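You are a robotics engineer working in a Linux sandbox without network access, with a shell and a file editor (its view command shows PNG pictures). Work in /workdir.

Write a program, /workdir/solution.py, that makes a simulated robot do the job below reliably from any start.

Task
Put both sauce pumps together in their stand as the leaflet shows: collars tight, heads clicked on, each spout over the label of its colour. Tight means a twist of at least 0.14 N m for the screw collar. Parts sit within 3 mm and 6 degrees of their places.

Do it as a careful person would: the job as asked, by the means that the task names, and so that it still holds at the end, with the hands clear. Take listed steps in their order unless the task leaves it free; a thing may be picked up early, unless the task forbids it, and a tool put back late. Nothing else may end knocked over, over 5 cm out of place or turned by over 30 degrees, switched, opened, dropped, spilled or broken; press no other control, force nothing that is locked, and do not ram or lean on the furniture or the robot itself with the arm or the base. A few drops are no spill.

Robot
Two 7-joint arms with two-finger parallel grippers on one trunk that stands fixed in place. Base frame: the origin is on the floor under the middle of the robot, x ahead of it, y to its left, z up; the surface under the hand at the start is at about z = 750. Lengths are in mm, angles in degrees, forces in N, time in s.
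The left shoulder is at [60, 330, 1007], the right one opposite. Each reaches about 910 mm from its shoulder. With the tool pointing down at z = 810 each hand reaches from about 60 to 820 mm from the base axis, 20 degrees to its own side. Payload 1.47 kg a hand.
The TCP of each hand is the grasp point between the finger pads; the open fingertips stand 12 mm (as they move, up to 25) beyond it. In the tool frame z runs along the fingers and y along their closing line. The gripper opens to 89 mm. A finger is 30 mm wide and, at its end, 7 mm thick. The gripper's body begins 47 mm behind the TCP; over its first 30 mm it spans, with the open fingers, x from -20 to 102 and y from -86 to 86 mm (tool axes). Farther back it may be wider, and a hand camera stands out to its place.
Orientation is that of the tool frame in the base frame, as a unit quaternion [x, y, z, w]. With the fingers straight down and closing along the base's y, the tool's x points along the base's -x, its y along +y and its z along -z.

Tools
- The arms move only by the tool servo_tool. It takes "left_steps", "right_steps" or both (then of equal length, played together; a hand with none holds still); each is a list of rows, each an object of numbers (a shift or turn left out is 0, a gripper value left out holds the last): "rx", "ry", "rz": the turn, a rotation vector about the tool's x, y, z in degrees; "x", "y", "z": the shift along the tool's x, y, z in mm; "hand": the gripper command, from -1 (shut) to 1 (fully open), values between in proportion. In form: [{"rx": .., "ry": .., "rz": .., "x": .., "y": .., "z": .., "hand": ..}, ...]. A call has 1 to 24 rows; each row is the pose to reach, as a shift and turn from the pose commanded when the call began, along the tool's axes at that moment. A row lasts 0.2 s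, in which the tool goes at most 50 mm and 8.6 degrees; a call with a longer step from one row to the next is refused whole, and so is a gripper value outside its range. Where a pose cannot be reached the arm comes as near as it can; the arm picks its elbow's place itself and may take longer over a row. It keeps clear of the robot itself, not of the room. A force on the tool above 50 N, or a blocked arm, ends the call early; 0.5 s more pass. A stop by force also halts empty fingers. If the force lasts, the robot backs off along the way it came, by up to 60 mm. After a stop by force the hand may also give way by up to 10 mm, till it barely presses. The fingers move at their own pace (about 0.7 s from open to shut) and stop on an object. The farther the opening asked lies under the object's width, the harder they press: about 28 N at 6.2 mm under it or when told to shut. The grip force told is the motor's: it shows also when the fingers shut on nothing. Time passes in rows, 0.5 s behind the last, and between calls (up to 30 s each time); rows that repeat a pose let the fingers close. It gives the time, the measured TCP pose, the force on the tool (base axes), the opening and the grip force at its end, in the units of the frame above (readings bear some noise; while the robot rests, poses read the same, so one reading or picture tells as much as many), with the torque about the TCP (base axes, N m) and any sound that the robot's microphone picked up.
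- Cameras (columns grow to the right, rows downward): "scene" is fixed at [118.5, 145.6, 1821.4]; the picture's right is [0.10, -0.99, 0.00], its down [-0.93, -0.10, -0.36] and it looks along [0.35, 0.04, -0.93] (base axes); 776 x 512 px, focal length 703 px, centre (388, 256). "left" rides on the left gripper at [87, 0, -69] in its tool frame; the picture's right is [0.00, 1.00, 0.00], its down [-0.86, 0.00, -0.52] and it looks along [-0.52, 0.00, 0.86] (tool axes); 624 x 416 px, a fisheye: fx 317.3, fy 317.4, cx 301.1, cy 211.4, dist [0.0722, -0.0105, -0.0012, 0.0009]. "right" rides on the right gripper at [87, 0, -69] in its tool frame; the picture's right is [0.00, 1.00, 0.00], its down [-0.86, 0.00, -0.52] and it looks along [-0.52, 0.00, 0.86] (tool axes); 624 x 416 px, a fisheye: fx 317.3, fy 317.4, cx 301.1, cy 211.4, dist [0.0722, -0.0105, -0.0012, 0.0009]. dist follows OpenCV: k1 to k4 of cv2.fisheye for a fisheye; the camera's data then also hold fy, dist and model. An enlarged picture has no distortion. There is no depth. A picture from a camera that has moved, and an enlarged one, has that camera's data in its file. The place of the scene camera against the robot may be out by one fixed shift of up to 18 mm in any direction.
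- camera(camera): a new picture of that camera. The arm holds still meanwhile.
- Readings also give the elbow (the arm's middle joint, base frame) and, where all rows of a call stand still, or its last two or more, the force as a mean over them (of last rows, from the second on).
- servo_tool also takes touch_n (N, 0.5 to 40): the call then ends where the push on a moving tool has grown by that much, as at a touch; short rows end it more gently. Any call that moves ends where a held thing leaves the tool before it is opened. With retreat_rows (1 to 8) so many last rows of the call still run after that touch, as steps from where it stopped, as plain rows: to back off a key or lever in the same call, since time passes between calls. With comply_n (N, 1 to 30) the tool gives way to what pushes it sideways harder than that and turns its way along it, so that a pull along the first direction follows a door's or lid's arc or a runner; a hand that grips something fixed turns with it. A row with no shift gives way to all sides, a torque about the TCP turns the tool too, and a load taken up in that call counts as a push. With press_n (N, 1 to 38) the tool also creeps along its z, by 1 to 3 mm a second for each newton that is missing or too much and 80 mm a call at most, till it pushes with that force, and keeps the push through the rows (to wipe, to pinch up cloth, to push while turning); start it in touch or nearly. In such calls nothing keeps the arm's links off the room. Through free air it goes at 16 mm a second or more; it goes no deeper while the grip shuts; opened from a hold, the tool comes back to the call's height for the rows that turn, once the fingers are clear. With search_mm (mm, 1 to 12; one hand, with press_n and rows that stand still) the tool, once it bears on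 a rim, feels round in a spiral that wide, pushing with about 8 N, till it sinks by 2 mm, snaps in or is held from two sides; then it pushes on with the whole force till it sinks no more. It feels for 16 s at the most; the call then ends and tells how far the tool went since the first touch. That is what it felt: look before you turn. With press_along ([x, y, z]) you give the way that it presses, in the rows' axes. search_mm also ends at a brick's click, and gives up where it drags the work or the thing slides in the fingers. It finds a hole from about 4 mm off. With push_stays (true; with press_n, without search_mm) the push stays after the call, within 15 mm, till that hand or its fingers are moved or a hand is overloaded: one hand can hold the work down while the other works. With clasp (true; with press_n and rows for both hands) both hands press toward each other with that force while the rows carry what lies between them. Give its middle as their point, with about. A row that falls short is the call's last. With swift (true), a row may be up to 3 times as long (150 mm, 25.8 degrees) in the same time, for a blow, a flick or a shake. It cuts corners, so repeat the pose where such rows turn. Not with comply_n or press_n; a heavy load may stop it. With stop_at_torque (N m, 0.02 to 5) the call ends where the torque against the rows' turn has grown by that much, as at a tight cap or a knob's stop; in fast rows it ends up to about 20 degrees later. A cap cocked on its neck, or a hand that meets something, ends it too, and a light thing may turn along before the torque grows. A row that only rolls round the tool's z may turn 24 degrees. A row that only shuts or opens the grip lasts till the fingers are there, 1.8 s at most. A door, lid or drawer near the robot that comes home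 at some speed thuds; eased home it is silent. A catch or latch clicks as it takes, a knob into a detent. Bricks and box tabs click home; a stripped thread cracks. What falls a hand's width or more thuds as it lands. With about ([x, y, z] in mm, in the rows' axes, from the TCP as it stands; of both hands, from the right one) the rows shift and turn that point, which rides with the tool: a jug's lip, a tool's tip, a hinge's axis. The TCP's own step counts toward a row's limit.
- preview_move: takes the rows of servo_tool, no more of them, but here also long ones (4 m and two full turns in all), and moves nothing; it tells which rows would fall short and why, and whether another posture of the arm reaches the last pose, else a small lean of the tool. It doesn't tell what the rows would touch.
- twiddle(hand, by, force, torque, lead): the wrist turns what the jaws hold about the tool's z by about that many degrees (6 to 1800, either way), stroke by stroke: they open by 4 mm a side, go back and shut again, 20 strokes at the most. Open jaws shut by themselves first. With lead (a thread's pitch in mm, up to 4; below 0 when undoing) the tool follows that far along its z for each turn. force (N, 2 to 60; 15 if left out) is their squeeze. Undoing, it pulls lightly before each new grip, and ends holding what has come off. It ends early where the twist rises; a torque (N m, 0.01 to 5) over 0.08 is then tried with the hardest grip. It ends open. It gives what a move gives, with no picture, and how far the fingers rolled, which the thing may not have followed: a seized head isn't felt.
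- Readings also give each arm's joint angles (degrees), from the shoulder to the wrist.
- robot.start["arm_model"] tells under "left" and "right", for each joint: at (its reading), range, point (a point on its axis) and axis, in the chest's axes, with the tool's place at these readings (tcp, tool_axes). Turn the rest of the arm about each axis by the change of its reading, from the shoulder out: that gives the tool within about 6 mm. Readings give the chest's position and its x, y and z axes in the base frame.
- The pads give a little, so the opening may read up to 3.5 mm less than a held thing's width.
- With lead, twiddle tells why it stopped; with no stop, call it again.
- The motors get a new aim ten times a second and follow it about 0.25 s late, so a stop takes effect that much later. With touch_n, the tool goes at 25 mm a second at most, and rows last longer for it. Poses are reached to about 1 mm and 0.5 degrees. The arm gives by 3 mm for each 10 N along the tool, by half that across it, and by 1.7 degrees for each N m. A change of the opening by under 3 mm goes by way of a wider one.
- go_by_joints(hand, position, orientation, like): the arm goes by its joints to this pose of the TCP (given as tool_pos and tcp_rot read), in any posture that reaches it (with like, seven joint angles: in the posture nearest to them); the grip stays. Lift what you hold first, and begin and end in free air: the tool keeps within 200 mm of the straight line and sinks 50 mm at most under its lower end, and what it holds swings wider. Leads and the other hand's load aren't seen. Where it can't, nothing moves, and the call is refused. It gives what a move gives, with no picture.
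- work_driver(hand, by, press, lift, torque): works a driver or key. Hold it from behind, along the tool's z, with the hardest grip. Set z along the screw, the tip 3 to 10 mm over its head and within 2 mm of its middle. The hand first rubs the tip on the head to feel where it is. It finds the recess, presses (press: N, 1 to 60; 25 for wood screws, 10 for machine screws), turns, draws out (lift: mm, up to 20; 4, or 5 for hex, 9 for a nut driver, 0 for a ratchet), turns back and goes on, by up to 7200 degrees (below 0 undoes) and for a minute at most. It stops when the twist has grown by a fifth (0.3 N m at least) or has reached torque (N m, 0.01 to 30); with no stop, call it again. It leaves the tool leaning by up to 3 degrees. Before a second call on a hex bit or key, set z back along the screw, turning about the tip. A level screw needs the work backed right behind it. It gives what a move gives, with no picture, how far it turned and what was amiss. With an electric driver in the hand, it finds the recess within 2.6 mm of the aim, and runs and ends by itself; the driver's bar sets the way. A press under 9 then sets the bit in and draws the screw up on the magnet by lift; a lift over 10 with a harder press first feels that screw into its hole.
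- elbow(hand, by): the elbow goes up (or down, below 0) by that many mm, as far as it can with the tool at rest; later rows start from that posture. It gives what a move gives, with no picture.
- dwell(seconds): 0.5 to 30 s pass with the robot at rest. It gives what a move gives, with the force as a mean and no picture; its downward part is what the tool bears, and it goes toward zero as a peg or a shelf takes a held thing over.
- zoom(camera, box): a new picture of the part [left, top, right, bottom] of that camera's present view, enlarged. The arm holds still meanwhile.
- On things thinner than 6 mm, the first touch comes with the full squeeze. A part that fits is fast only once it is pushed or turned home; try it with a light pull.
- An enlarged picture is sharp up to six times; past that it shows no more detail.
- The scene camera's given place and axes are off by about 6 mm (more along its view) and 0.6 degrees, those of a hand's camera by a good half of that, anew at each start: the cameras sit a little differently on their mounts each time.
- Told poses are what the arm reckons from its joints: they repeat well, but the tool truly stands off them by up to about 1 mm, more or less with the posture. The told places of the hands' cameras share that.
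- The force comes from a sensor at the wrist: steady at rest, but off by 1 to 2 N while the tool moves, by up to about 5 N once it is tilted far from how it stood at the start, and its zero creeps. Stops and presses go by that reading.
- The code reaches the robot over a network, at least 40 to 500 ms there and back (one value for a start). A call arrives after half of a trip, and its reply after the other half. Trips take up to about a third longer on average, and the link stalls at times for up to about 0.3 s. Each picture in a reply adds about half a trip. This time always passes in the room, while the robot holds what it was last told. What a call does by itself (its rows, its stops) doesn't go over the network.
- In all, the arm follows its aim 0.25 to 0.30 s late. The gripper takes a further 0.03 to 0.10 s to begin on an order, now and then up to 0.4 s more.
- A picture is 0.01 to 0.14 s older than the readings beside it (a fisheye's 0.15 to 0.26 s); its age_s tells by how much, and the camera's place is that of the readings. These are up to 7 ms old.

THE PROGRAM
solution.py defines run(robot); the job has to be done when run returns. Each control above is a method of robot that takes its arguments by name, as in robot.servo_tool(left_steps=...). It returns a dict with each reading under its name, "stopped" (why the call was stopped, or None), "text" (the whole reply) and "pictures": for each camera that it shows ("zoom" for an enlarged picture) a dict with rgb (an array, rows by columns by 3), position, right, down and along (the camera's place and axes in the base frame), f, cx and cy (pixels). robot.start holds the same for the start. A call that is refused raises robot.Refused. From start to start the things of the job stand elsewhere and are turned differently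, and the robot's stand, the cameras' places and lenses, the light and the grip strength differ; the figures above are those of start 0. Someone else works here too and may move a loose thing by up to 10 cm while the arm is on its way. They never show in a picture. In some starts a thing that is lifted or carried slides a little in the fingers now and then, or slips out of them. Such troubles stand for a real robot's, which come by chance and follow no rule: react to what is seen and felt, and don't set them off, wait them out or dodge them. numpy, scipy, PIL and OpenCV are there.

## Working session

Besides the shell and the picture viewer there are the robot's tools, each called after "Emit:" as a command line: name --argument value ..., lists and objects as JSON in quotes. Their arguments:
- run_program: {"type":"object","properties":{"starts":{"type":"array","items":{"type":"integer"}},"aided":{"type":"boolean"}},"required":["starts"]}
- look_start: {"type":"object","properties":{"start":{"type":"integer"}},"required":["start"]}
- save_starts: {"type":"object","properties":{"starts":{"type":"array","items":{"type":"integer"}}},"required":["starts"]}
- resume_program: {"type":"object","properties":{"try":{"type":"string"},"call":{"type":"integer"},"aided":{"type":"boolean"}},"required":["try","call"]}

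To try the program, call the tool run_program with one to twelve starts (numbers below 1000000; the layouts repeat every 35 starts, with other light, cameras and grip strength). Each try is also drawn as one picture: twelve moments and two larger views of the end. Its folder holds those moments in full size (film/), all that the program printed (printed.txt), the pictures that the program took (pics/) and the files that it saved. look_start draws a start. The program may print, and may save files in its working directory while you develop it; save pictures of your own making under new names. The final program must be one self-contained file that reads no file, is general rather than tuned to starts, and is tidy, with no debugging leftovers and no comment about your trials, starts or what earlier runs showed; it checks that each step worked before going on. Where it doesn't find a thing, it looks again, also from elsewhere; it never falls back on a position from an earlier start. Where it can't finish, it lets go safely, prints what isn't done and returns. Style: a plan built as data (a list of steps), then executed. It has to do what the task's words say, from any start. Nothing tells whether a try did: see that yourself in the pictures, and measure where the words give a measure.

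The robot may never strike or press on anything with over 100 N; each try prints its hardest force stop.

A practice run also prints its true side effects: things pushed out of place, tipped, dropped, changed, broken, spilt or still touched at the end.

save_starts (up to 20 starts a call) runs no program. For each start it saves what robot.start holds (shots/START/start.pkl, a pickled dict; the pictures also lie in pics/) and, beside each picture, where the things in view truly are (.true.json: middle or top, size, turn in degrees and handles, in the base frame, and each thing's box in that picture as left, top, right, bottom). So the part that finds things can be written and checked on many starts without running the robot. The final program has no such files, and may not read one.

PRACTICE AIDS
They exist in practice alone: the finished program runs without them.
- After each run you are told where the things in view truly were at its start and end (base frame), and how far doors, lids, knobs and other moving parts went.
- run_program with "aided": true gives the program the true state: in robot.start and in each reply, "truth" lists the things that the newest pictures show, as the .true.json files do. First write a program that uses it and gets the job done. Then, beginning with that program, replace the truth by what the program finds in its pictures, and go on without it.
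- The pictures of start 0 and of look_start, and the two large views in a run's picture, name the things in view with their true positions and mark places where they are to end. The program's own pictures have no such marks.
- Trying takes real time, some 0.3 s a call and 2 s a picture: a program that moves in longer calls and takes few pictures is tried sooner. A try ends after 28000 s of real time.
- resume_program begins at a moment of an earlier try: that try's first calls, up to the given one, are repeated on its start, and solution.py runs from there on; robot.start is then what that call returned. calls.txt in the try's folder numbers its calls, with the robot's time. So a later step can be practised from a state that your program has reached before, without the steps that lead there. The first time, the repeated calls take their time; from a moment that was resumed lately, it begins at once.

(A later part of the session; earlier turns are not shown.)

```bash
cd /workdir && wc -l src/* && ls
```

```text
    96 src/a_geom.py
    75 src/b_kin.py
   208 src/c_shapes.py
   241 src/d_hand.py
   147 src/e_fit.py
    67 src/f_calib.py
   113 src/g_volume.py
   199 src/h_find.py
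   174 src/i_scene.py
   235 src/j_plan.py
   464 src/k_skills.py
    63 src/l_main.py
  2082 total
build.py
dev.py
devlib.py
exp
lg.sh
mont.py
ortho0.py
pics
runs
shots
showfit.py
showrec.py
solution.py
src
src_v3
start0
t_cal.py
t_cloud.py
t_det.py
t_det0.py
t_det2.py
t_dist.py
t_fit1.py
t_head.py
t_lean.py
t_m2.py
t_mat.py
t_meas.py
t_mem.py
t_peek.py
t_peek2.py
t_plan.py
t_plu.py
t_reach.py
t_scene.py
t_spr2.py
t_spring.py
t_take.py
t_vol.py
truth.py
v
```

```bash
cd /workdir && cat src/a_geom.py src/b_kin.py src/c_shapes.py
```

```text
import contextlib
import copy
import functools
import itertools
import math
import operator
from dataclasses import dataclass, field

import cv2
import numpy as np
from scipy import ndimage, optimize, spatial
from scipy.sparse import csgraph
from scipy.spatial.transform import Rotation

# ---------------------------------------------------------------- geometry
# Lengths are in mm and angles in degrees.  A pose is a 4 x 4 matrix.

X, Y, Z = np.eye(3)
inverse = np.linalg.inv


def unit(v):
    v = np.asarray(v, float)
    return v / np.maximum(np.linalg.norm(v, axis=-1, keepdims=True), 1e-12)


def pose(turn=None, place=(0, 0, 0)):
    out = np.eye(4)
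    if turn is not None:
        out[:3, :3] = turn
    out[:3, 3] = place
    return out


def shift(x=0.0, y=0.0, z=0.0):
    return pose(None, (x, y, z))


def spin(axis, degrees):
    return pose(Rotation.from_rotvec(unit(axis) * degrees, degrees=True).as_matrix())


def nudge(six):
    """The pose made of a shift and a rotation vector."""
    return pose(Rotation.from_rotvec(six[3:], degrees=True).as_matrix(), six[:3])


def carry(frame, points):
    return np.asarray(points, float) @ frame[:3, :3].T + frame[:3, 3]


def moved(frame, by):
    """The pose shifted along the base's axes."""
    return shift(*by) @ frame


def turn_of(frame):
    return Rotation.from_matrix(frame[:3, :3]).as_rotvec(degrees=True)


def angle(a, b):
    return math.degrees(math.acos(np.clip(unit(a) @ unit(b), -1, 1)))


def yaw_of(frame):
    return math.degrees(math.atan2(frame[1, 0], frame[0, 0]))


def heading(degrees):
    return np.array([math.cos(math.radians(degrees)), math.sin(math.radians(degrees)), 0.0])


def wrap(degrees, period=360.0):
    return (degrees + period / 2) % period - period / 2


def bend(source, target):
    """The least rotation that takes one direction to another."""
    axis = np.cross(unit(source), unit(target))
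    if np.linalg.norm(axis) < 1e-9:
        axis = np.cross(source, X if abs(unit(source)[0]) < 0.9 else Y)
    return spin(axis, angle(source, target))


def upright(x, y, z, yaw=0.0):
    return shift(x, y, z) @ spin(Z, yaw)


def aligned(frame, axis=Z):
    """The pose, tipped about its origin till its z lies along the axis."""
    return pose((bend(frame[:3, 2], axis) @ frame)[:3, :3], frame[:3, 3])


def tool_pose(place, yaw, pitch=0.0):
    """Fingers down, the camera's side toward `yaw`, the fingers swung toward that side by `pitch`."""
    return upright(*place, yaw) @ spin(X, 180) @ spin(Y, pitch)


# ---------------------------------------------------------------- arm kinematics

class Chain:
    """One arm's joints, for many postures at once."""

    def __init__(self, model, chest):
        self.at = np.array(model["at"], float)
        self.low, self.high = np.array(model["range"], float).T
        self.points = carry(chest, model["point"])
        self.axes = unit(np.array(model["axis"], float) @ chest[:3, :3].T)
        turn = Rotation.from_matrix(np.array(model["tool_axes"], float).T).as_matrix()
        self.tool = chest @ pose(turn, model["tcp"])
        self.shoulder = self.points[0]
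        self.cross = np.array([np.cross(np.eye(3), a) for a in self.axes])

    def forward(self, joints):
        """The tool's poses, and each joint's place and axis."""
        turns = np.radians(np.atleast_2d(joints) - self.at)
        count = len(turns)
        turn, place = np.tile(np.eye(3), (count, 1, 1)), np.zeros((count, 3))
        points, axes = np.empty((count, 7, 3)), np.empty((count, 7, 3))
        for j, cross in enumerate(self.cross):
            points[:, j], axes[:, j] = turn @ self.points[j] + place, turn @ self.axes[j]
            sin, cos = np.sin(turns[:, j, None, None]), np.cos(turns[:, j, None, None])
            turn = turn @ (np.eye(3) + sin * cross + (1 - cos) * (cross @ cross))
            place = points[:, j] - turn @ self.points[j]
        frames = np.tile(np.eye(4), (count, 1, 1))
        frames[:, :3, :3], frames[:, :3, 3] = turn, place
        return frames @ self.tool, points, axes

    def plain_postures(self, targets):
        """Elbow up, the arm in the upright plane through the target, the wrist rolled to suit."""
        joints = np.tile([0.0, 15, 0, 100, 0, 80, 0], (len(targets), 1))
        ahead = self.forward(joints[0])[0][0, :3, 3] - self.shoulder
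        wrist = targets[:, :3, 3] - 200 * targets[:, :3, 2] - self.shoulder
        swing = np.degrees(np.arctan2(wrist[:, 1], wrist[:, 0]) - math.atan2(ahead[1], ahead[0]))
        joints[:, 0] = wrap(swing) * np.sign(self.axes[0, 2])
        tools, _, axes = self.forward(joints)
        rest = tools[:, :3, :3].transpose(0, 2, 1) @ targets[:, :3, :3]
        roll = np.degrees(np.arctan2(rest[:, 1, 0] - rest[:, 0, 1], rest[:, 0, 0] + rest[:, 1, 1]))
        joints[:, 6] = roll * np.sign(np.sum(axes[:, 6] * tools[:, :3, 2], axis=1))
        return joints

    def solve(self, targets, seeds=None, rounds=30):
        """Joint angles for the poses, and whether each is reached with room to spare."""
        targets = np.asarray(targets).reshape(-1, 4, 4)
        joints = self.plain_postures(targets) if seeds is None else np.array(seeds, float).reshape(-1, 7)
        low, high = self.low + JOINT_MARGIN, self.high - JOINT_MARGIN
        low[3] = ELBOW_LEAST
        for k in range(rounds + 1):
            joints = np.clip(joints, low, high)
            tools, points, axes = self.forward(joints)
            miss = targets[:, :3, :3] @ tools[:, :3, :3].transpose(0, 2, 1)
            error = np.hstack([(targets[:, :3, 3] - tools[:, :3, 3]) / 300, Rotation.from_matrix(miss).as_rotvec()])
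            if k == rounds:
                break
            jacobian = np.concatenate([np.cross(axes, tools[:, None, :3, 3] - points) / 300, axes], axis=2)
            freedom = np.clip(np.minimum(joints - low, high - joints) / 6, 0.02, 1)
            pull = np.zeros_like(joints)
            if k < rounds - 6:
                pull[:, 2] = -0.3 * np.radians(joints[:, 2])
                pull[:, 6] = -np.radians(joints[:, 6] - np.clip(joints[:, 6], low[6] + 10, high[6] - 10))
            weighted = jacobian * freedom[:, :, None]
            normal = jacobian.transpose(0, 2, 1) @ weighted + 2e-4 * np.eye(6)
            wanted = error - np.einsum("nji,nj->ni", jacobian, pull)
            step = pull + (weighted @ np.linalg.solve(normal, wanted[:, :, None]))[:, :, 0]
            joints = joints + np.degrees(step / np.maximum(1, np.abs(step).max(axis=1, keepdims=True) / 0.35))
        reached = np.abs(error).max(axis=1) < 2e-3
        return joints, reached


JOINT_MARGIN = 12.0
ELBOW_LEAST = 34.0


# ---------------------------------------------------------------- shapes

class Shape:
    """A thing as convex solids, with the edges that a picture shows and spots that show its colour.

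    An edge sample is a place, a direction and a radius: 0 for a sharp edge, else the outline of a tube.
    """

    SIDES = 12

    def __init__(self, step=3.0):
        self.step = step
        self.solids, self.edges = np.zeros((0, self.SIDES + 2, 4)), np.zeros((0, 7))
        self.skin, self.spots = np.zeros((0, 3)), {}

    def between(self, a, b, step=None):
        a, b = np.asarray(a, float), np.asarray(b, float)
        count = max(1, round(np.linalg.norm(b - a) / (step or self.step)))
        return a + (b - a) * ((np.arange(count) + 0.5) / count)[:, None]

    def curve(self, places, ways, radius=0.0):
        ways = np.broadcast_to(unit(ways), places.shape)
        for side in {radius, -radius}:
            self.edges = np.vstack([self.edges, np.column_stack([places, ways, np.full(len(places), side)])])
        return self

    def line(self, a, b, radius=0.0):
        return self.curve(self.between(a, b), np.subtract(b, a), radius)

    def outline(self, xs, ys, z, corner=0.0):
        for x, y in zip(xs, ys):
            self.line((x, ys[0] + corner, z), (x, ys[1] - corner, z))
            self.line((xs[0] + corner, y, z), (xs[1] - corner, y, z))
        return self

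    def ring(self, radius, z):
        spokes = circle(max(16, round(2 * math.pi * radius / self.step)))
        return self.curve(radius * spokes + z * Z, np.cross(Z, spokes))

    def solid(self, normals, points):
        planes = np.column_stack([normals, -np.sum(normals * points, axis=1)])
        self.solids = np.vstack([self.solids, np.resize(planes, (1, self.SIDES + 2, 4))])

    def block(self, xs, ys, zs, edges=True):
        low, high = np.array([xs, ys, zs], float).T
        self.solid(np.vstack([-np.eye(3), np.eye(3)]), np.repeat([low, high], 3, axis=0))
        grid = np.stack(np.meshgrid(*(np.linspace(a, b, math.ceil((b - a) / 5) + 1) for a, b in zip(low, high))), -1)
        self.skin = np.vstack([self.skin, grid[((grid == low) | (grid == high)).any(axis=-1)]])
        if edges:
            self.outline(xs, ys, zs[0]).outline(xs, ys, zs[1])
            for x, y in itertools.product(xs, ys):
                self.line((x, y, zs[0]), (x, y, zs[1]))
        return self

    def rod(self, radius, a, b, edges=True):
        way = unit(np.subtract(b, a))
        spokes = carry(bend(Z, way), circle(self.SIDES))
        flats = a + spokes * radius * math.cos(math.pi / self.SIDES)
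        self.solid(np.vstack([spokes, -way, way]), np.vstack([flats, a, b]))
        axis = np.vstack([a, self.between(a, b, 5), b])
        self.skin = np.vstack([self.skin, a, b, (axis[:, None] + radius * spokes).reshape(-1, 3)])
        return self.line(a, b, radius) if edges else self

    def post(self, radius, low, high, edges=True):
        return self.rod(radius, low * Z, high * Z, edges)

    def paint(self, colour, *places):
        self.spots[colour] = np.vstack(places)
        return self

    def middle(self):
        return (self.skin.min(axis=0) + self.skin.max(axis=0)) / 2

    def radius(self):
        return np.linalg.norm(self.skin - self.middle, axis=1).max()

    def corners(self):
        return self.skin[spatial.ConvexHull(self.skin).vertices]

    def solids_at(self, frame):
        return self.solids @ inverse(frame)


def circle(count):
    turns = np.arange(count) * 2 * math.pi / count
    return np.column_stack([np.cos(turns), np.sin(turns), np.zeros(count)])


def sleeve(radius, *heights):
    return np.vstack([radius * circle(10) + z * Z for z in heights])


def lattice(xs, ys, zs):
    return np.array(list(itertools.product(xs, ys, zs)), float)


def hidden(points, eye, solids):
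    """Which points a solid hides from the eye."""
    planes = solids.reshape(-1, 4).astype(np.float32)
    near = points.astype(np.float32) @ planes[:, :3].T + planes[:, 3] + 0.25
    far = planes[:, :3] @ eye.astype(np.float32) + planes[:, 3] + 0.25
    with np.errstate(divide="ignore", invalid="ignore"):
        crossing = near / (near - far)
    enters = np.where(near > 0, np.where(far < 0, crossing, 2), 0).reshape(len(points), *solids.shape[:2])
    leaves = np.where((near <= 0) & (far > 0), crossing, 1).reshape(enters.shape)
    return (enters.max(axis=2) < leaves.min(axis=2)).any(axis=1)


# Each part's frame has its origin in the middle of its foot, and z up as it sits in the pump.

def stand_shape():
    shape = Shape(6).block((-95, 95), (-62, -47), (0, 48), False).block((-95, 95), (47, 62), (0, 48), False)
    for xs in ((-95, -73), (-19, 19), (73, 95)):
        shape.block(xs, (-47, 47), (0, 48), False)
    shape.outline((-95, 95), (-62, 62), 48).outline((-95, 95), (-62, 62), 0)
    for xs in ((-73, -19), (19, 73)):
        shape.outline(xs, (-47, 47), 48)
    for colour, xs in (("red", (-82, -10)), ("green", (10, 82))):
        shape.outline(xs, (-60, -50), 48).paint(colour, lattice(np.linspace(*xs, 9)[1:-1], [-55], [48]))
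    return shape


def jar_shape():
    shape = Shape(5).block((-24, 24), (-44, 44), (0, 3), False)
    for side in (-1, 1):
        shape.block(sorted((23.5 * side, 26 * side)), (-43, 43), (0, 88), False)
        shape.block((-23, 23), sorted((43.5 * side, 46 * side)), (0, 88), False)
    for x, y in itertools.product((-22, 22), (-42, 42)):
        shape.line((x, y, 0), (x, y, 88), 4)
    shape.outline((-26, 26), (-46, 46), 0, 4).outline((-26, 26), (-46, 46), 88, 4)
    shape.outline((-23.5, 23.5), (-43.5, 43.5), 88, 3)
    return shape.paint("white", lattice((-26, 26), (-30, 0, 30), (50, 78)), lattice((-12, 12), (-46, 46), (50, 78)),
                       lattice((-24.8, 24.8), (-30, -10, 10, 30), [88]), lattice((-12, 12), (-44.8, 44.8), [88]))


def lid_shape():
    shape = Shape(4).block((-27, 27), (-47, 47), (6, 14)).ring(14.3, 14).ring(14.3, 6)
    for side in (-1, 1):
        shape.block((-22.3, 22.3), sorted((18 * side, 42.4 * side)), (0, 6))
        shape.block((-20, 20), sorted((19 * side, 23.3 * side)), (14, 18.6))
    return shape.paint("black", lattice((-20, 0, 20), (-40, -30, 30, 40), (0, 14)),
                       lattice((-21, 21), (-10, 10), (6, 14)))


def barrel_shape():
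    shape = Shape().post(13.4, 2.5, 88).post(11, 0, 2.5, False).block((-18, 18), (-18, 18), (88, 92))
    shape.post(13.4, 92, 106).ring(13.4, 106).ring(11.3, 106).ring(13.4, 2.5)
    return shape.paint("steel", sleeve(13.4, 15, 35, 55, 75), lattice((-15, 15), (-15, 15), [92]))


def ball_shape():
    shape = Shape().post(5, 2.5, 11.5, False).post(7, 6.5, 7.5, False).post(2, 0, 14, False)
    shape.curve(np.tile(7 * Z, (16, 1)), circle(32)[:16], 7)
    return shape.paint("blue", sleeve(6.2, 3.5, 10.5), sleeve(3.2, 0.7, 13.3))


def spring_shape():
    shape = Shape().post(9.3, 0, 62, False)
    turns = np.arange(0, 9.5, 1 / 14)
    rise = np.interp(turns, (0, 0.75, 8.75, 9.5), (0.6, 1.8, 60.2, 61.4))
    coil = np.column_stack([8.7 * np.cos(2 * math.pi * turns), 8.7 * np.sin(2 * math.pi * turns), rise])
    shape.solids = shape.solids[:0]
    return shape.curve(coil, np.gradient(coil, axis=0), 0.63).paint("steel", coil[::3])


def plunger_shape():
    shape = Shape(2.5).post(8.5, 0, 2.5, False).post(10.15, 2.5, 12).post(5, 12, 66).post(3.8, 66, 68, False)
    shape.ring(10.15, 2.5).ring(10.15, 7.5).ring(10.15, 12).ring(5, 66).ring(3.8, 68)
    return shape.paint("white", sleeve(5, 25, 40, 55), sleeve(7.8, 12), sleeve(2, 68))


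def collar_shape():
    shape = Shape(2.5).post(18.7, 0, 14).post(18.2, 14, 16, False)
    shape.ring(18.7, 0).ring(14, 0).ring(18.2, 16).ring(5.5, 16)
    return shape.paint("black", sleeve(9, 16), sleeve(15, 0, 16), sleeve(18.7, 8))


def head_shape(colour):
    shape = Shape(2.5).post(13.9, 0, 19).post(16.45, 19, 23).ring(13.9, 0).ring(16.45, 19).ring(16.45, 23)
    shape.post(8, 23, 25, False).rod(4.05, (15, 0, 16), (49, 0, 16)).rod(4.05, (52, 0, 14), (59.5, 0, 5))
    return shape.paint(colour, sleeve(10, 0, 24), sleeve(14, 9), lattice((24, 34, 44), [0], (12, 20)),
                       lattice((24, 34, 44), (-4, 4), [16]))


def finger_tip(gap):
    """How far the fingertips stand beyond the grasp point."""
    return math.sqrt(55 ** 2 - (gap / 2 - 8.9) ** 2) - 30.04


@functools.lru_cache(maxsize=None)
def gripper_shape(gap):
    """The gripper, its camera and the wrist, in the tool's frame."""
    half, tip = gap / 2, finger_tip(gap)
    shape = Shape()
    for side in (-1, 1):
        shape.block((-15, 15), sorted((side * half, side * (half + 7))), (tip - 40, tip), False)
        shape.block((-9, 9), sorted((side * half, side * (half + 13))), (tip - 40, tip - 9), False)
        knuckle, elbow = np.array([0, side * (half + 12), tip - 46]), (0, side * (47 + 0.75 * half), tip - 70)
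        shape.rod(11, knuckle, elbow, False).rod(11, knuckle + 6 * Z, (0, side * 20, -70), False)
        shape.rod(10, elbow, (0, side * 35, -105), False)
    shape.block((-22, 30), (-52, 52), (-100, -47), False).block((-38, 38), (-52, 52), (-170, -100), False)
    shape.block((-57, -31), (-16, 16), (-118, -82), False).rod(12, (37, 0, -122), (85, 0, -92), False)
    return shape.block((74, 112), (-15, 15), (-100, -65), False).post(50, -340, -160, False)
```

```bash
cd /workdir && cat src/d_hand.py src/e_fit.py
```

```text
# ---------------------------------------------------------------- pictures and hands

TABLE = 750.0
MAT = 758.0
OPEN_GAP = 88.7
SHADE = np.float32(1e-4)
MOUNT = pose(np.array([[0, 1, 0], [-0.8559, 0, -0.5171], [-0.5171, 0, 0.8559]]).T, (86.6, 0, -69.5))


WRIST, REACH = 245.0, 720.0  # the wrist lies so far behind the grasp point, and at most so far from the shoulder


class Trouble(Exception):
    """A step did not work; `place` is where to look again."""

    def __init__(self, what, place=None):
        super().__init__(what)
        self.place = place


class Lost(Trouble):
    """A part has to be searched for all over the table."""


class Lens:
    """What is known of a hand's camera beyond its told place."""

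    def __init__(self, data):
        self.matrix = np.array([[data["f"], 0, data["cx"]], [0, data["fy"], data["cy"]], [0, 0, 1]])
        self.dist = np.array(data["dist"], float)
        self.size = data["rgb"].shape[1::-1]
        self.offset = np.eye(4)

    def box(self, centre, half):
        """The fisheye's box that gives a zoom round a direction (both as tangents)."""
        corners = np.array([[[centre[0] + a * half, centre[1] + b * half] for a in (-1, 1) for b in (-0.6, 0.6)]])
        pixels = cv2.fisheye.distortPoints(corners, self.matrix, self.dist)[0]
        low = np.clip(pixels.min(axis=0), 0, np.array(self.size) - 24)
        high = np.clip(pixels.max(axis=0), low + 24, self.size)
        return [int(round(v)) for v in (*low, *high)]


class View:
    """An enlarged picture with its camera."""

    def __init__(self, data, lens, tool, gap):
        self.rgb = np.ascontiguousarray(data["rgb"])
        turn = Rotation.from_matrix(np.array([data["right"], data["down"], data["along"]]).T).as_matrix()
        self.told = pose(turn, data["position"])
        self.matrix = np.array([[data["f"], 0, data["cx"] - 0.5], [0, data["f"], data["cy"] - 0.5], [0, 0, 1]])
        self.lens, self.tool, self.gap = lens, tool, gap

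    @property
    def frame(self):
        return self.told @ self.lens.offset

    @property
    def eye(self):
        return self.frame[:3, 3]

    def shade(self):
        """The logarithm of the brightness, in steps of SHADE."""
        return (cv2.GaussianBlur(np.log(self.rgb.astype(np.float32) + 12), (0, 0), 0.7) / SHADE).astype(np.uint16)

    def own_solids(self):
        """What the camera sees of its own gripper."""
        return gripper_shape(round(self.gap)).solids_at(self.tool)[:11]

    def clear(self):
        """The pixels that the gripper leaves free."""
        height, width = self.rgb.shape[:2]
        pixels = lattice(np.arange(4, width, 8), np.arange(4, height, 8), [1])
        far = carry(self.frame, 300 * pixels @ inverse(self.matrix).T)
        free = ~hidden(far, self.eye, self.own_solids).reshape(-1, len(range(4, height, 8))).T
        return cv2.resize(cv2.erode(free.astype(np.uint8), np.ones((5, 5))), (width, height))

    def behind(self, part):
        """This view, with a part that its hand holds in the way."""
        view = copy.copy(self)
        view.own_solids = np.vstack([self.own_solids, part.shape.solids_at(self.tool @ part.frame)])
        return view

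    def plane_map(self, corner, z=TABLE):
        """From a 1 mm grid on a level plane to pixels."""
        grid = np.array([[1, 0, corner[0]], [0, 1, corner[1]], [0, 0, z], [0, 0, 1]])
        return self.matrix @ inverse(self.frame)[:3] @ grid

    def flatten(self, image, corner, size, z=TABLE):
        """An image of this view, laid on a level plane at 1 mm a pixel."""
        return cv2.warpPerspective(image, self.plane_map(corner, z), size, flags=cv2.INTER_LINEAR | cv2.WARP_INVERSE_MAP)

    def shows(self, points):
        pixels, depths = self.project(points)
        return (depths > 20) & ((pixels > 3) & (pixels < np.array(self.rgb.shape[1::-1]) - 4)).all(axis=-1)

    def project(self, points):
        """Pixels and depths of points in the base frame."""
        local = carry(inverse(self.frame), points) @ self.matrix.T
        return local[..., :2] / np.maximum(local[..., 2:], 1e-6), local[..., 2]


class Hand:
    """One arm with its gripper and camera."""

    def __init__(self, robot, side):
        start = robot.start
        self.robot, self.side, self.outward = robot, side, 1 if side == "left" else -1
        chest = pose(np.array(start["chest axes"], float).T, start["chest position"])
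        self.chain = Chain(start["arm_model"][side], chest)
        self.lens = Lens(start["pictures"][side])
        self.load, self.parked = None, False
        self.read(start)

    def read(self, reply):
        def value(name):
            return np.array(reply[f"{self.side}_{name}"], float)

        self.pose = pose(Rotation.from_quat(value("tcp_rot")).as_matrix(), value("tool_pos"))
        self.joints, self.force, self.moment = value("joint angles"), value("contact_force"), value("moment")
        self.gap, self.squeeze = float(value("finger_gap")), float(value("grip_force"))
        return reply

    def bearing(self, place):
        """The direction and level distance of a place from the shoulder."""
        x, y = place[:2] - self.chain.shoulder[:2]
        return math.degrees(math.atan2(y, x)), math.hypot(x, y)

    @property
    def held(self):
        """The load's pose in the base frame."""
        return self.pose @ self.load.frame

    @property
    def body(self):
        """The corners of the gripper and its load, in the tool's frame."""
        return np.vstack([gripper_shape(18).corners] + ([self.load.corners] if self.load else []))

    def stretch(self, tools):
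        """How far the wrist is from the shoulder."""
        return np.linalg.norm(tools[..., :3, 3] - WRIST * tools[..., :3, 2] - self.chain.shoulder, axis=-1)

    def above(self, tool, floor):
        """The pose raised till the gripper and its load clear a height, and drawn in to stay within reach."""
        tool = moved(tool, max(0, floor - carry(tool, self.body)[:, 2].min()) * Z)
        x, y, z = carry(tool, -WRIST * Z) - self.chain.shoulder
        excess = math.hypot(x, y) - math.sqrt((REACH - 12) ** 2 - z ** 2)
        return moved(tool, -max(0, excess) * unit((x, y, 0)))

    def checked(self, reply, may_stop=False):
        """Take in the reply to a move."""
        gap, stopped = self.gap, self.read(reply)["stopped"] or ""
        if self.load and ("left the tool" in stopped or self.gap < gap - 5):
            name, self.load = self.load.kind.name, None
            raise Trouble(f"the {name} slipped out of the fingers", self.pose[:3, 3])
        if stopped and not may_stop:
            raise Trouble(f"the {self.side} arm was stopped: {stopped}", self.pose[:3, 3])
        return reply

    def servo(self, rows, **options):
        return self.checked(self.robot.servo_tool(**{f"{self.side}_steps": rows}, **options), bool(options))

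    def rest(self, seconds=0.5):
        return self.checked(self.robot.dwell(seconds=seconds))

    def grip(self, gap):
        return self.servo([{"hand": float(np.clip(2 * gap / OPEN_GAP - 1, -1, 1))}])

    def follow(self, path, **options):
        """Go through poses that lie a row apart."""
        for first in range(0, len(path), 24):
            steps = inverse(self.pose) @ np.array(path[first:first + 24])
            rows = [dict(zip(ROW, map(float, (*step[:3, 3], *turn_of(step))))) for step in steps]
            reply = self.servo(rows, **options)
            if reply["stopped"]:
                break
        return reply

    def miss(self, target):
        """How far the tool is from a pose, a degree counting as a millimetre."""
        step = inverse(self.pose) @ target
        return np.linalg.norm([*step[:3, 3], *turn_of(step)])

    def glide(self, target, pace=30.0, **options):
        """Go in a straight line."""
        return self.follow(straight(self.pose, target, pace), **options)

    def arc(self, joints, pace):
        """The poses, a row apart, on the way that turns all joints evenly."""
        frames = self.chain.forward(np.linspace(self.joints, joints, 160))[0]
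        frames[:, :3, 3] += np.outer(np.linspace(1, 0, 160), self.pose[:3, 3] - frames[0, :3, 3])
        turns = Rotation.from_matrix(frames[:, :3, :3])
        effort = np.maximum(np.linalg.norm(np.diff(frames[:, :3, 3], axis=0), axis=1) / pace,
                            np.degrees((turns[:-1].inv() * turns[1:]).magnitude()) / TURN_PACE)
        marks = np.linspace(0, effort.sum(), math.ceil(effort.sum()) + 2)[1:]
        return frames[np.minimum(np.searchsorted(np.cumsum(effort), marks) + 1, 159)]

    def jump(self, target, joints):
        """Go by the joints; tells whether the robot found a way."""
        try:
            self.checked(self.robot.go_by_joints(
                hand=self.side, position=[float(v) for v in target[:3, 3]],
                orientation=[float(v) for v in Rotation.from_matrix(target[:3, :3]).as_quat()],
                like=[float(v) for v in joints]))
        except self.robot.Refused:
            return False
        return True

    def zoom(self, centre, half):
        self.rest()
        reply = self.robot.zoom(camera=self.side, box=self.lens.box(centre, half))
        return View(reply["pictures"]["zoom"], self.lens, self.pose, self.gap)

    def look_at(self, points, margin=0.0):
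        """An enlarged picture that takes in the points."""
        local = carry(inverse(self.pose @ MOUNT @ self.lens.offset), points).reshape(-1, 3)
        tangents = local[:, :2] / local[:, 2:]
        low, high = tangents.min(axis=0), tangents.max(axis=0)
        return self.zoom((low + high) / 2, max((high - low).max() / 2 + margin / local[:, 2].min(), 0.16))


ROW = ("x", "y", "z", "rx", "ry", "rz")
TURN_PACE = 7.0


def straight(start, target, pace):
    """The poses, a row apart, on the straight way between two."""
    step = inverse(start) @ target
    six = np.array([*step[:3, 3], *turn_of(step)])
    count = math.ceil(max(np.linalg.norm(six[:3]) / pace, np.linalg.norm(six[3:]) / TURN_PACE, 1))
    return [start @ nudge(six * k / count) for k in range(1, count + 1)]


def camera_pose(eye, yaw, pitch):
    """The tool's pose that puts the camera at the eye."""
    tool = tool_pose((0, 0, 0), yaw, pitch)
    return moved(tool, eye - (tool @ MOUNT)[:3, 3])


# ---------------------------------------------------------------- fitting shapes to pictures

def sample(image, pixels):
    """The image's values at any array of pixels."""
    flat = pixels.reshape(len(pixels), -1, 2).astype(np.float32)
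    values = cv2.remap(image, flat, None, cv2.INTER_LINEAR, borderMode=cv2.BORDER_REPLICATE)
    return values.reshape(*pixels.shape[:-1], -1)


def outline_from(shape, frame, eye, blockers, steepest=0.15):
    """The edge samples seen from the eye: their hubs, places, directions and normals."""
    hubs, ways = carry(frame, shape.edges[:, :3]), shape.edges[:, 3:6] @ frame[:3, :3].T
    across = np.cross(ways, unit(hubs - eye))
    normals = unit(across)
    places = hubs + normals * shape.edges[:, 6:]
    seen = np.linalg.norm(across, axis=1) > steepest
    solids = np.vstack([shape.solids_at(frame), blockers])
    if len(solids):
        seen &= ~hidden(places, eye, solids)
    return hubs[seen], places[seen], np.cross(unit(hubs - eye), normals)[seen], normals[seen]


def in_the_way(blockers, eye, shape, frame):
    """The solids of those other parts that may hide this shape."""
    ray = np.linspace(carry(frame, shape.middle), eye, 24)
    solids = [part.shape.solids_at(part.frame) for part in blockers
              if np.linalg.norm(ray - part.middle, axis=1).min() < shape.radius + part.shape.radius]
    return np.vstack([shape.solids[:0], *solids])


class Profiles:
    """How strongly the pictures show an edge at each distance from each of a shape's edge samples."""

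    HALF = 14

    def __init__(self, shape, frame, views, blockers, reach):
        ticks = np.arange(-self.HALF - 1, self.HALF + 2)
        rows = []
        for view in views:
            solids = np.vstack([view.own_solids, in_the_way(blockers, view.eye, shape, frame)])
            hubs, places, ways, normals = outline_from(shape, frame, view.eye, solids)
            inside = view.shows(places)
            if inside.sum() < 6:
                continue
            hubs, places, ways, normals = hubs[inside], places[inside], ways[inside], normals[inside]
            pixel = np.median(view.project(places)[1]) / view.matrix[0, 0]
            step = max(0.6 * pixel, reach / self.HALF)
            along = np.array([-1, 0, 1]) * max(1.3 * pixel, 0.5)
            grid = (places[:, None, None] + step * ticks[:, None, None] * normals[:, None, None]
                    + along[:, None] * ways[:, None, None])
            shade = SHADE * sample(view.shade, view.project(grid)[0])
            slopes = shade[:, 2:] - shade[:, :-2]
            slope = np.linalg.norm(slopes.mean(axis=2), axis=-1)
            unevenness = np.linalg.norm(slopes[:, :, 0] - slopes[:, :, 2], axis=-1)
            clarity = slope ** 2 / (slope ** 2 + FAINT ** 2 + 0.5 * unevenness ** 2)
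            rows.append((hubs, normals, np.full(len(hubs), step), np.full(len(hubs), pixel), slope, clarity))
        if not rows:
            raise Trouble("it is out of sight")
        self.hubs, self.normals, self.step, self.pixel, slope, clarity = (np.concatenate(c) for c in zip(*rows))
        before, here, after = slope[:, :-2], slope[:, 1:-1], slope[:, 2:]
        peak = (here > before) & (here >= after)
        between = 0.5 * (after - before) / np.maximum(2 * here - before - after, 1e-6)
        strength = clarity[:, 1:-1] * peak
        best = np.argsort(-strength, axis=1)[:, :6]
        self.strength = np.take_along_axis(strength, best, axis=1)
        self.offset = np.take_along_axis(ticks[2:-2] + between * peak, best, axis=1) * self.step[:, None]

    def levers(self, anchor):
        """How far each sample goes along its normal for a shift or turn in the anchor's axes."""
        turn = anchor[:3, :3]
        return np.hstack([self.normals @ turn, np.radians(np.cross(self.hubs - anchor[:3, 3], self.normals)) @ turn])

    def agreement(self, moves, width):
        """For each sample moved by each of `moves`, how well it meets an edge."""
        miss = (self.offset[:, None] - moves[:, :, None]) / width[:, None, None]
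        return (self.strength[:, None] * np.exp(-0.5 * miss ** 2)).max(axis=2)

    def score(self):
        """The share of samples that lie on an edge, beyond what chance gives."""
        width = np.maximum(0.45, 0.7 * self.pixel)
        hit = self.agreement(np.zeros((len(width), 1)), width).mean()
        chance = self.agreement(self.step[:, None] * np.linspace(-11, 11, 12), width).mean()
        return (hit - chance) / (1 - chance)

    def best_guess(self, levers, slack):
        """Of many moves within the slack, the one that meets the most edges."""
        ticks = np.arange(-self.HALF, self.HALF + 1)
        table = self.agreement(self.step[:, None] * ticks, 1.6 * self.step)
        table[:, [0, -1]] = table.mean(axis=1, keepdims=True)
        tries = SCATTER * np.minimum(slack, 0.6 * self.HALF * self.step.min() / (np.abs(levers).max(axis=0) + 1e-9))
        index = np.clip(np.rint(levers @ tries.T / self.step[:, None]), -self.HALF, self.HALF).astype(int)
        return tries[np.take_along_axis(table, index + self.HALF, axis=1).sum(axis=0).argmax()]

    def settle(self, levers, move, so_far, slack, widths):
        """The move that lays the samples on the edges nearest to them."""
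        for width in widths:
            width = np.maximum(width, 0.6 * self.pixel)[:, None]
            weights = self.strength * np.exp(-0.5 * ((self.offset - (levers @ move)[:, None]) / width) ** 2)
            weights /= (weights.sum(axis=1, keepdims=True) + 0.2) * (0.5 + self.pixel[:, None]) ** 2 * 4
            normal = levers.T @ (levers * weights.sum(axis=1, keepdims=True)) + np.diag(slack ** -2.0)
            move = np.linalg.solve(normal, levers.T @ (weights * self.offset).sum(axis=1) - so_far / slack ** 2)
        return move


FAINT = 0.07
SCATTER = np.random.default_rng(0).normal(size=(900, 6)) * np.linspace(0, 1, 900)[:, None] ** 0.3


def fit(shape, guess, views, slack, blockers=(), reach=6.0, anchor=None):
    """The pose near the guess that the pictures show, and its score.

    `slack` is how far the guess may be out along and about the anchor's axes.
    """
    anchor = shift(*carry(guess, shape.middle)) if anchor is None else anchor
    slack, total, frame = np.asarray(slack, float), np.zeros(6), guess
    for span, widths in ((reach, (0.2, 0.17, 0.14, 0.12, 0.1)), (reach / 2, (0.3, 0.25, 0.2, 0.15, 0.12, 0.1)),
                         (2.0, (0.25, 0.2, 0.17, 0.15))):
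        profiles = Profiles(shape, frame, views, blockers, span)
        levers = profiles.levers(anchor @ shift(*total[:3]))
        move = profiles.best_guess(levers, slack) if frame is guess else np.zeros(6)
        total = total + profiles.settle(levers, move, total, slack, span * np.array(widths))
        frame = anchor @ nudge(total) @ inverse(anchor) @ guess
    return frame, Profiles(shape, frame, views, blockers, 4.0).score()


COLOURS = {
    "red": lambda r, g, b: r > 1.6 * np.maximum(g, b),
    "green": lambda r, g, b: g > 1.3 * np.maximum(r, b),
    "blue": lambda r, g, b: (b > 1.35 * r) & (b > 1.1 * g),
    "white": lambda r, g, b: (g > 90) & (np.abs(r - b) < 0.16 * g),
    "black": lambda r, g, b: (g < 115) & (np.abs(r - g) < 0.25 * g + 5),
    "steel": lambda r, g, b: np.abs(r - g) < 0.25 * g + 5,
}


def colour_share(shape, frame, views, blockers=()):
    """The share of the shape's spots that show their colour."""
    right = []
    for view, (colour, spots) in itertools.product(views, shape.spots.items()):
        spots = carry(frame, spots)
        solids = np.vstack([view.own_solids, shape.solids_at(frame), in_the_way(blockers, view.eye, shape, frame)])
        spots = spots[view.shows(spots) & ~hidden(spots + 0.3 * unit(view.eye - spots), view.eye, solids)]
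        if len(spots):
            right.extend(COLOURS[colour](*sample(view.rgb, view.project(spots)[0]).reshape(-1, 3).T.astype(float)))
    return np.mean(right) if right else 0.5
```

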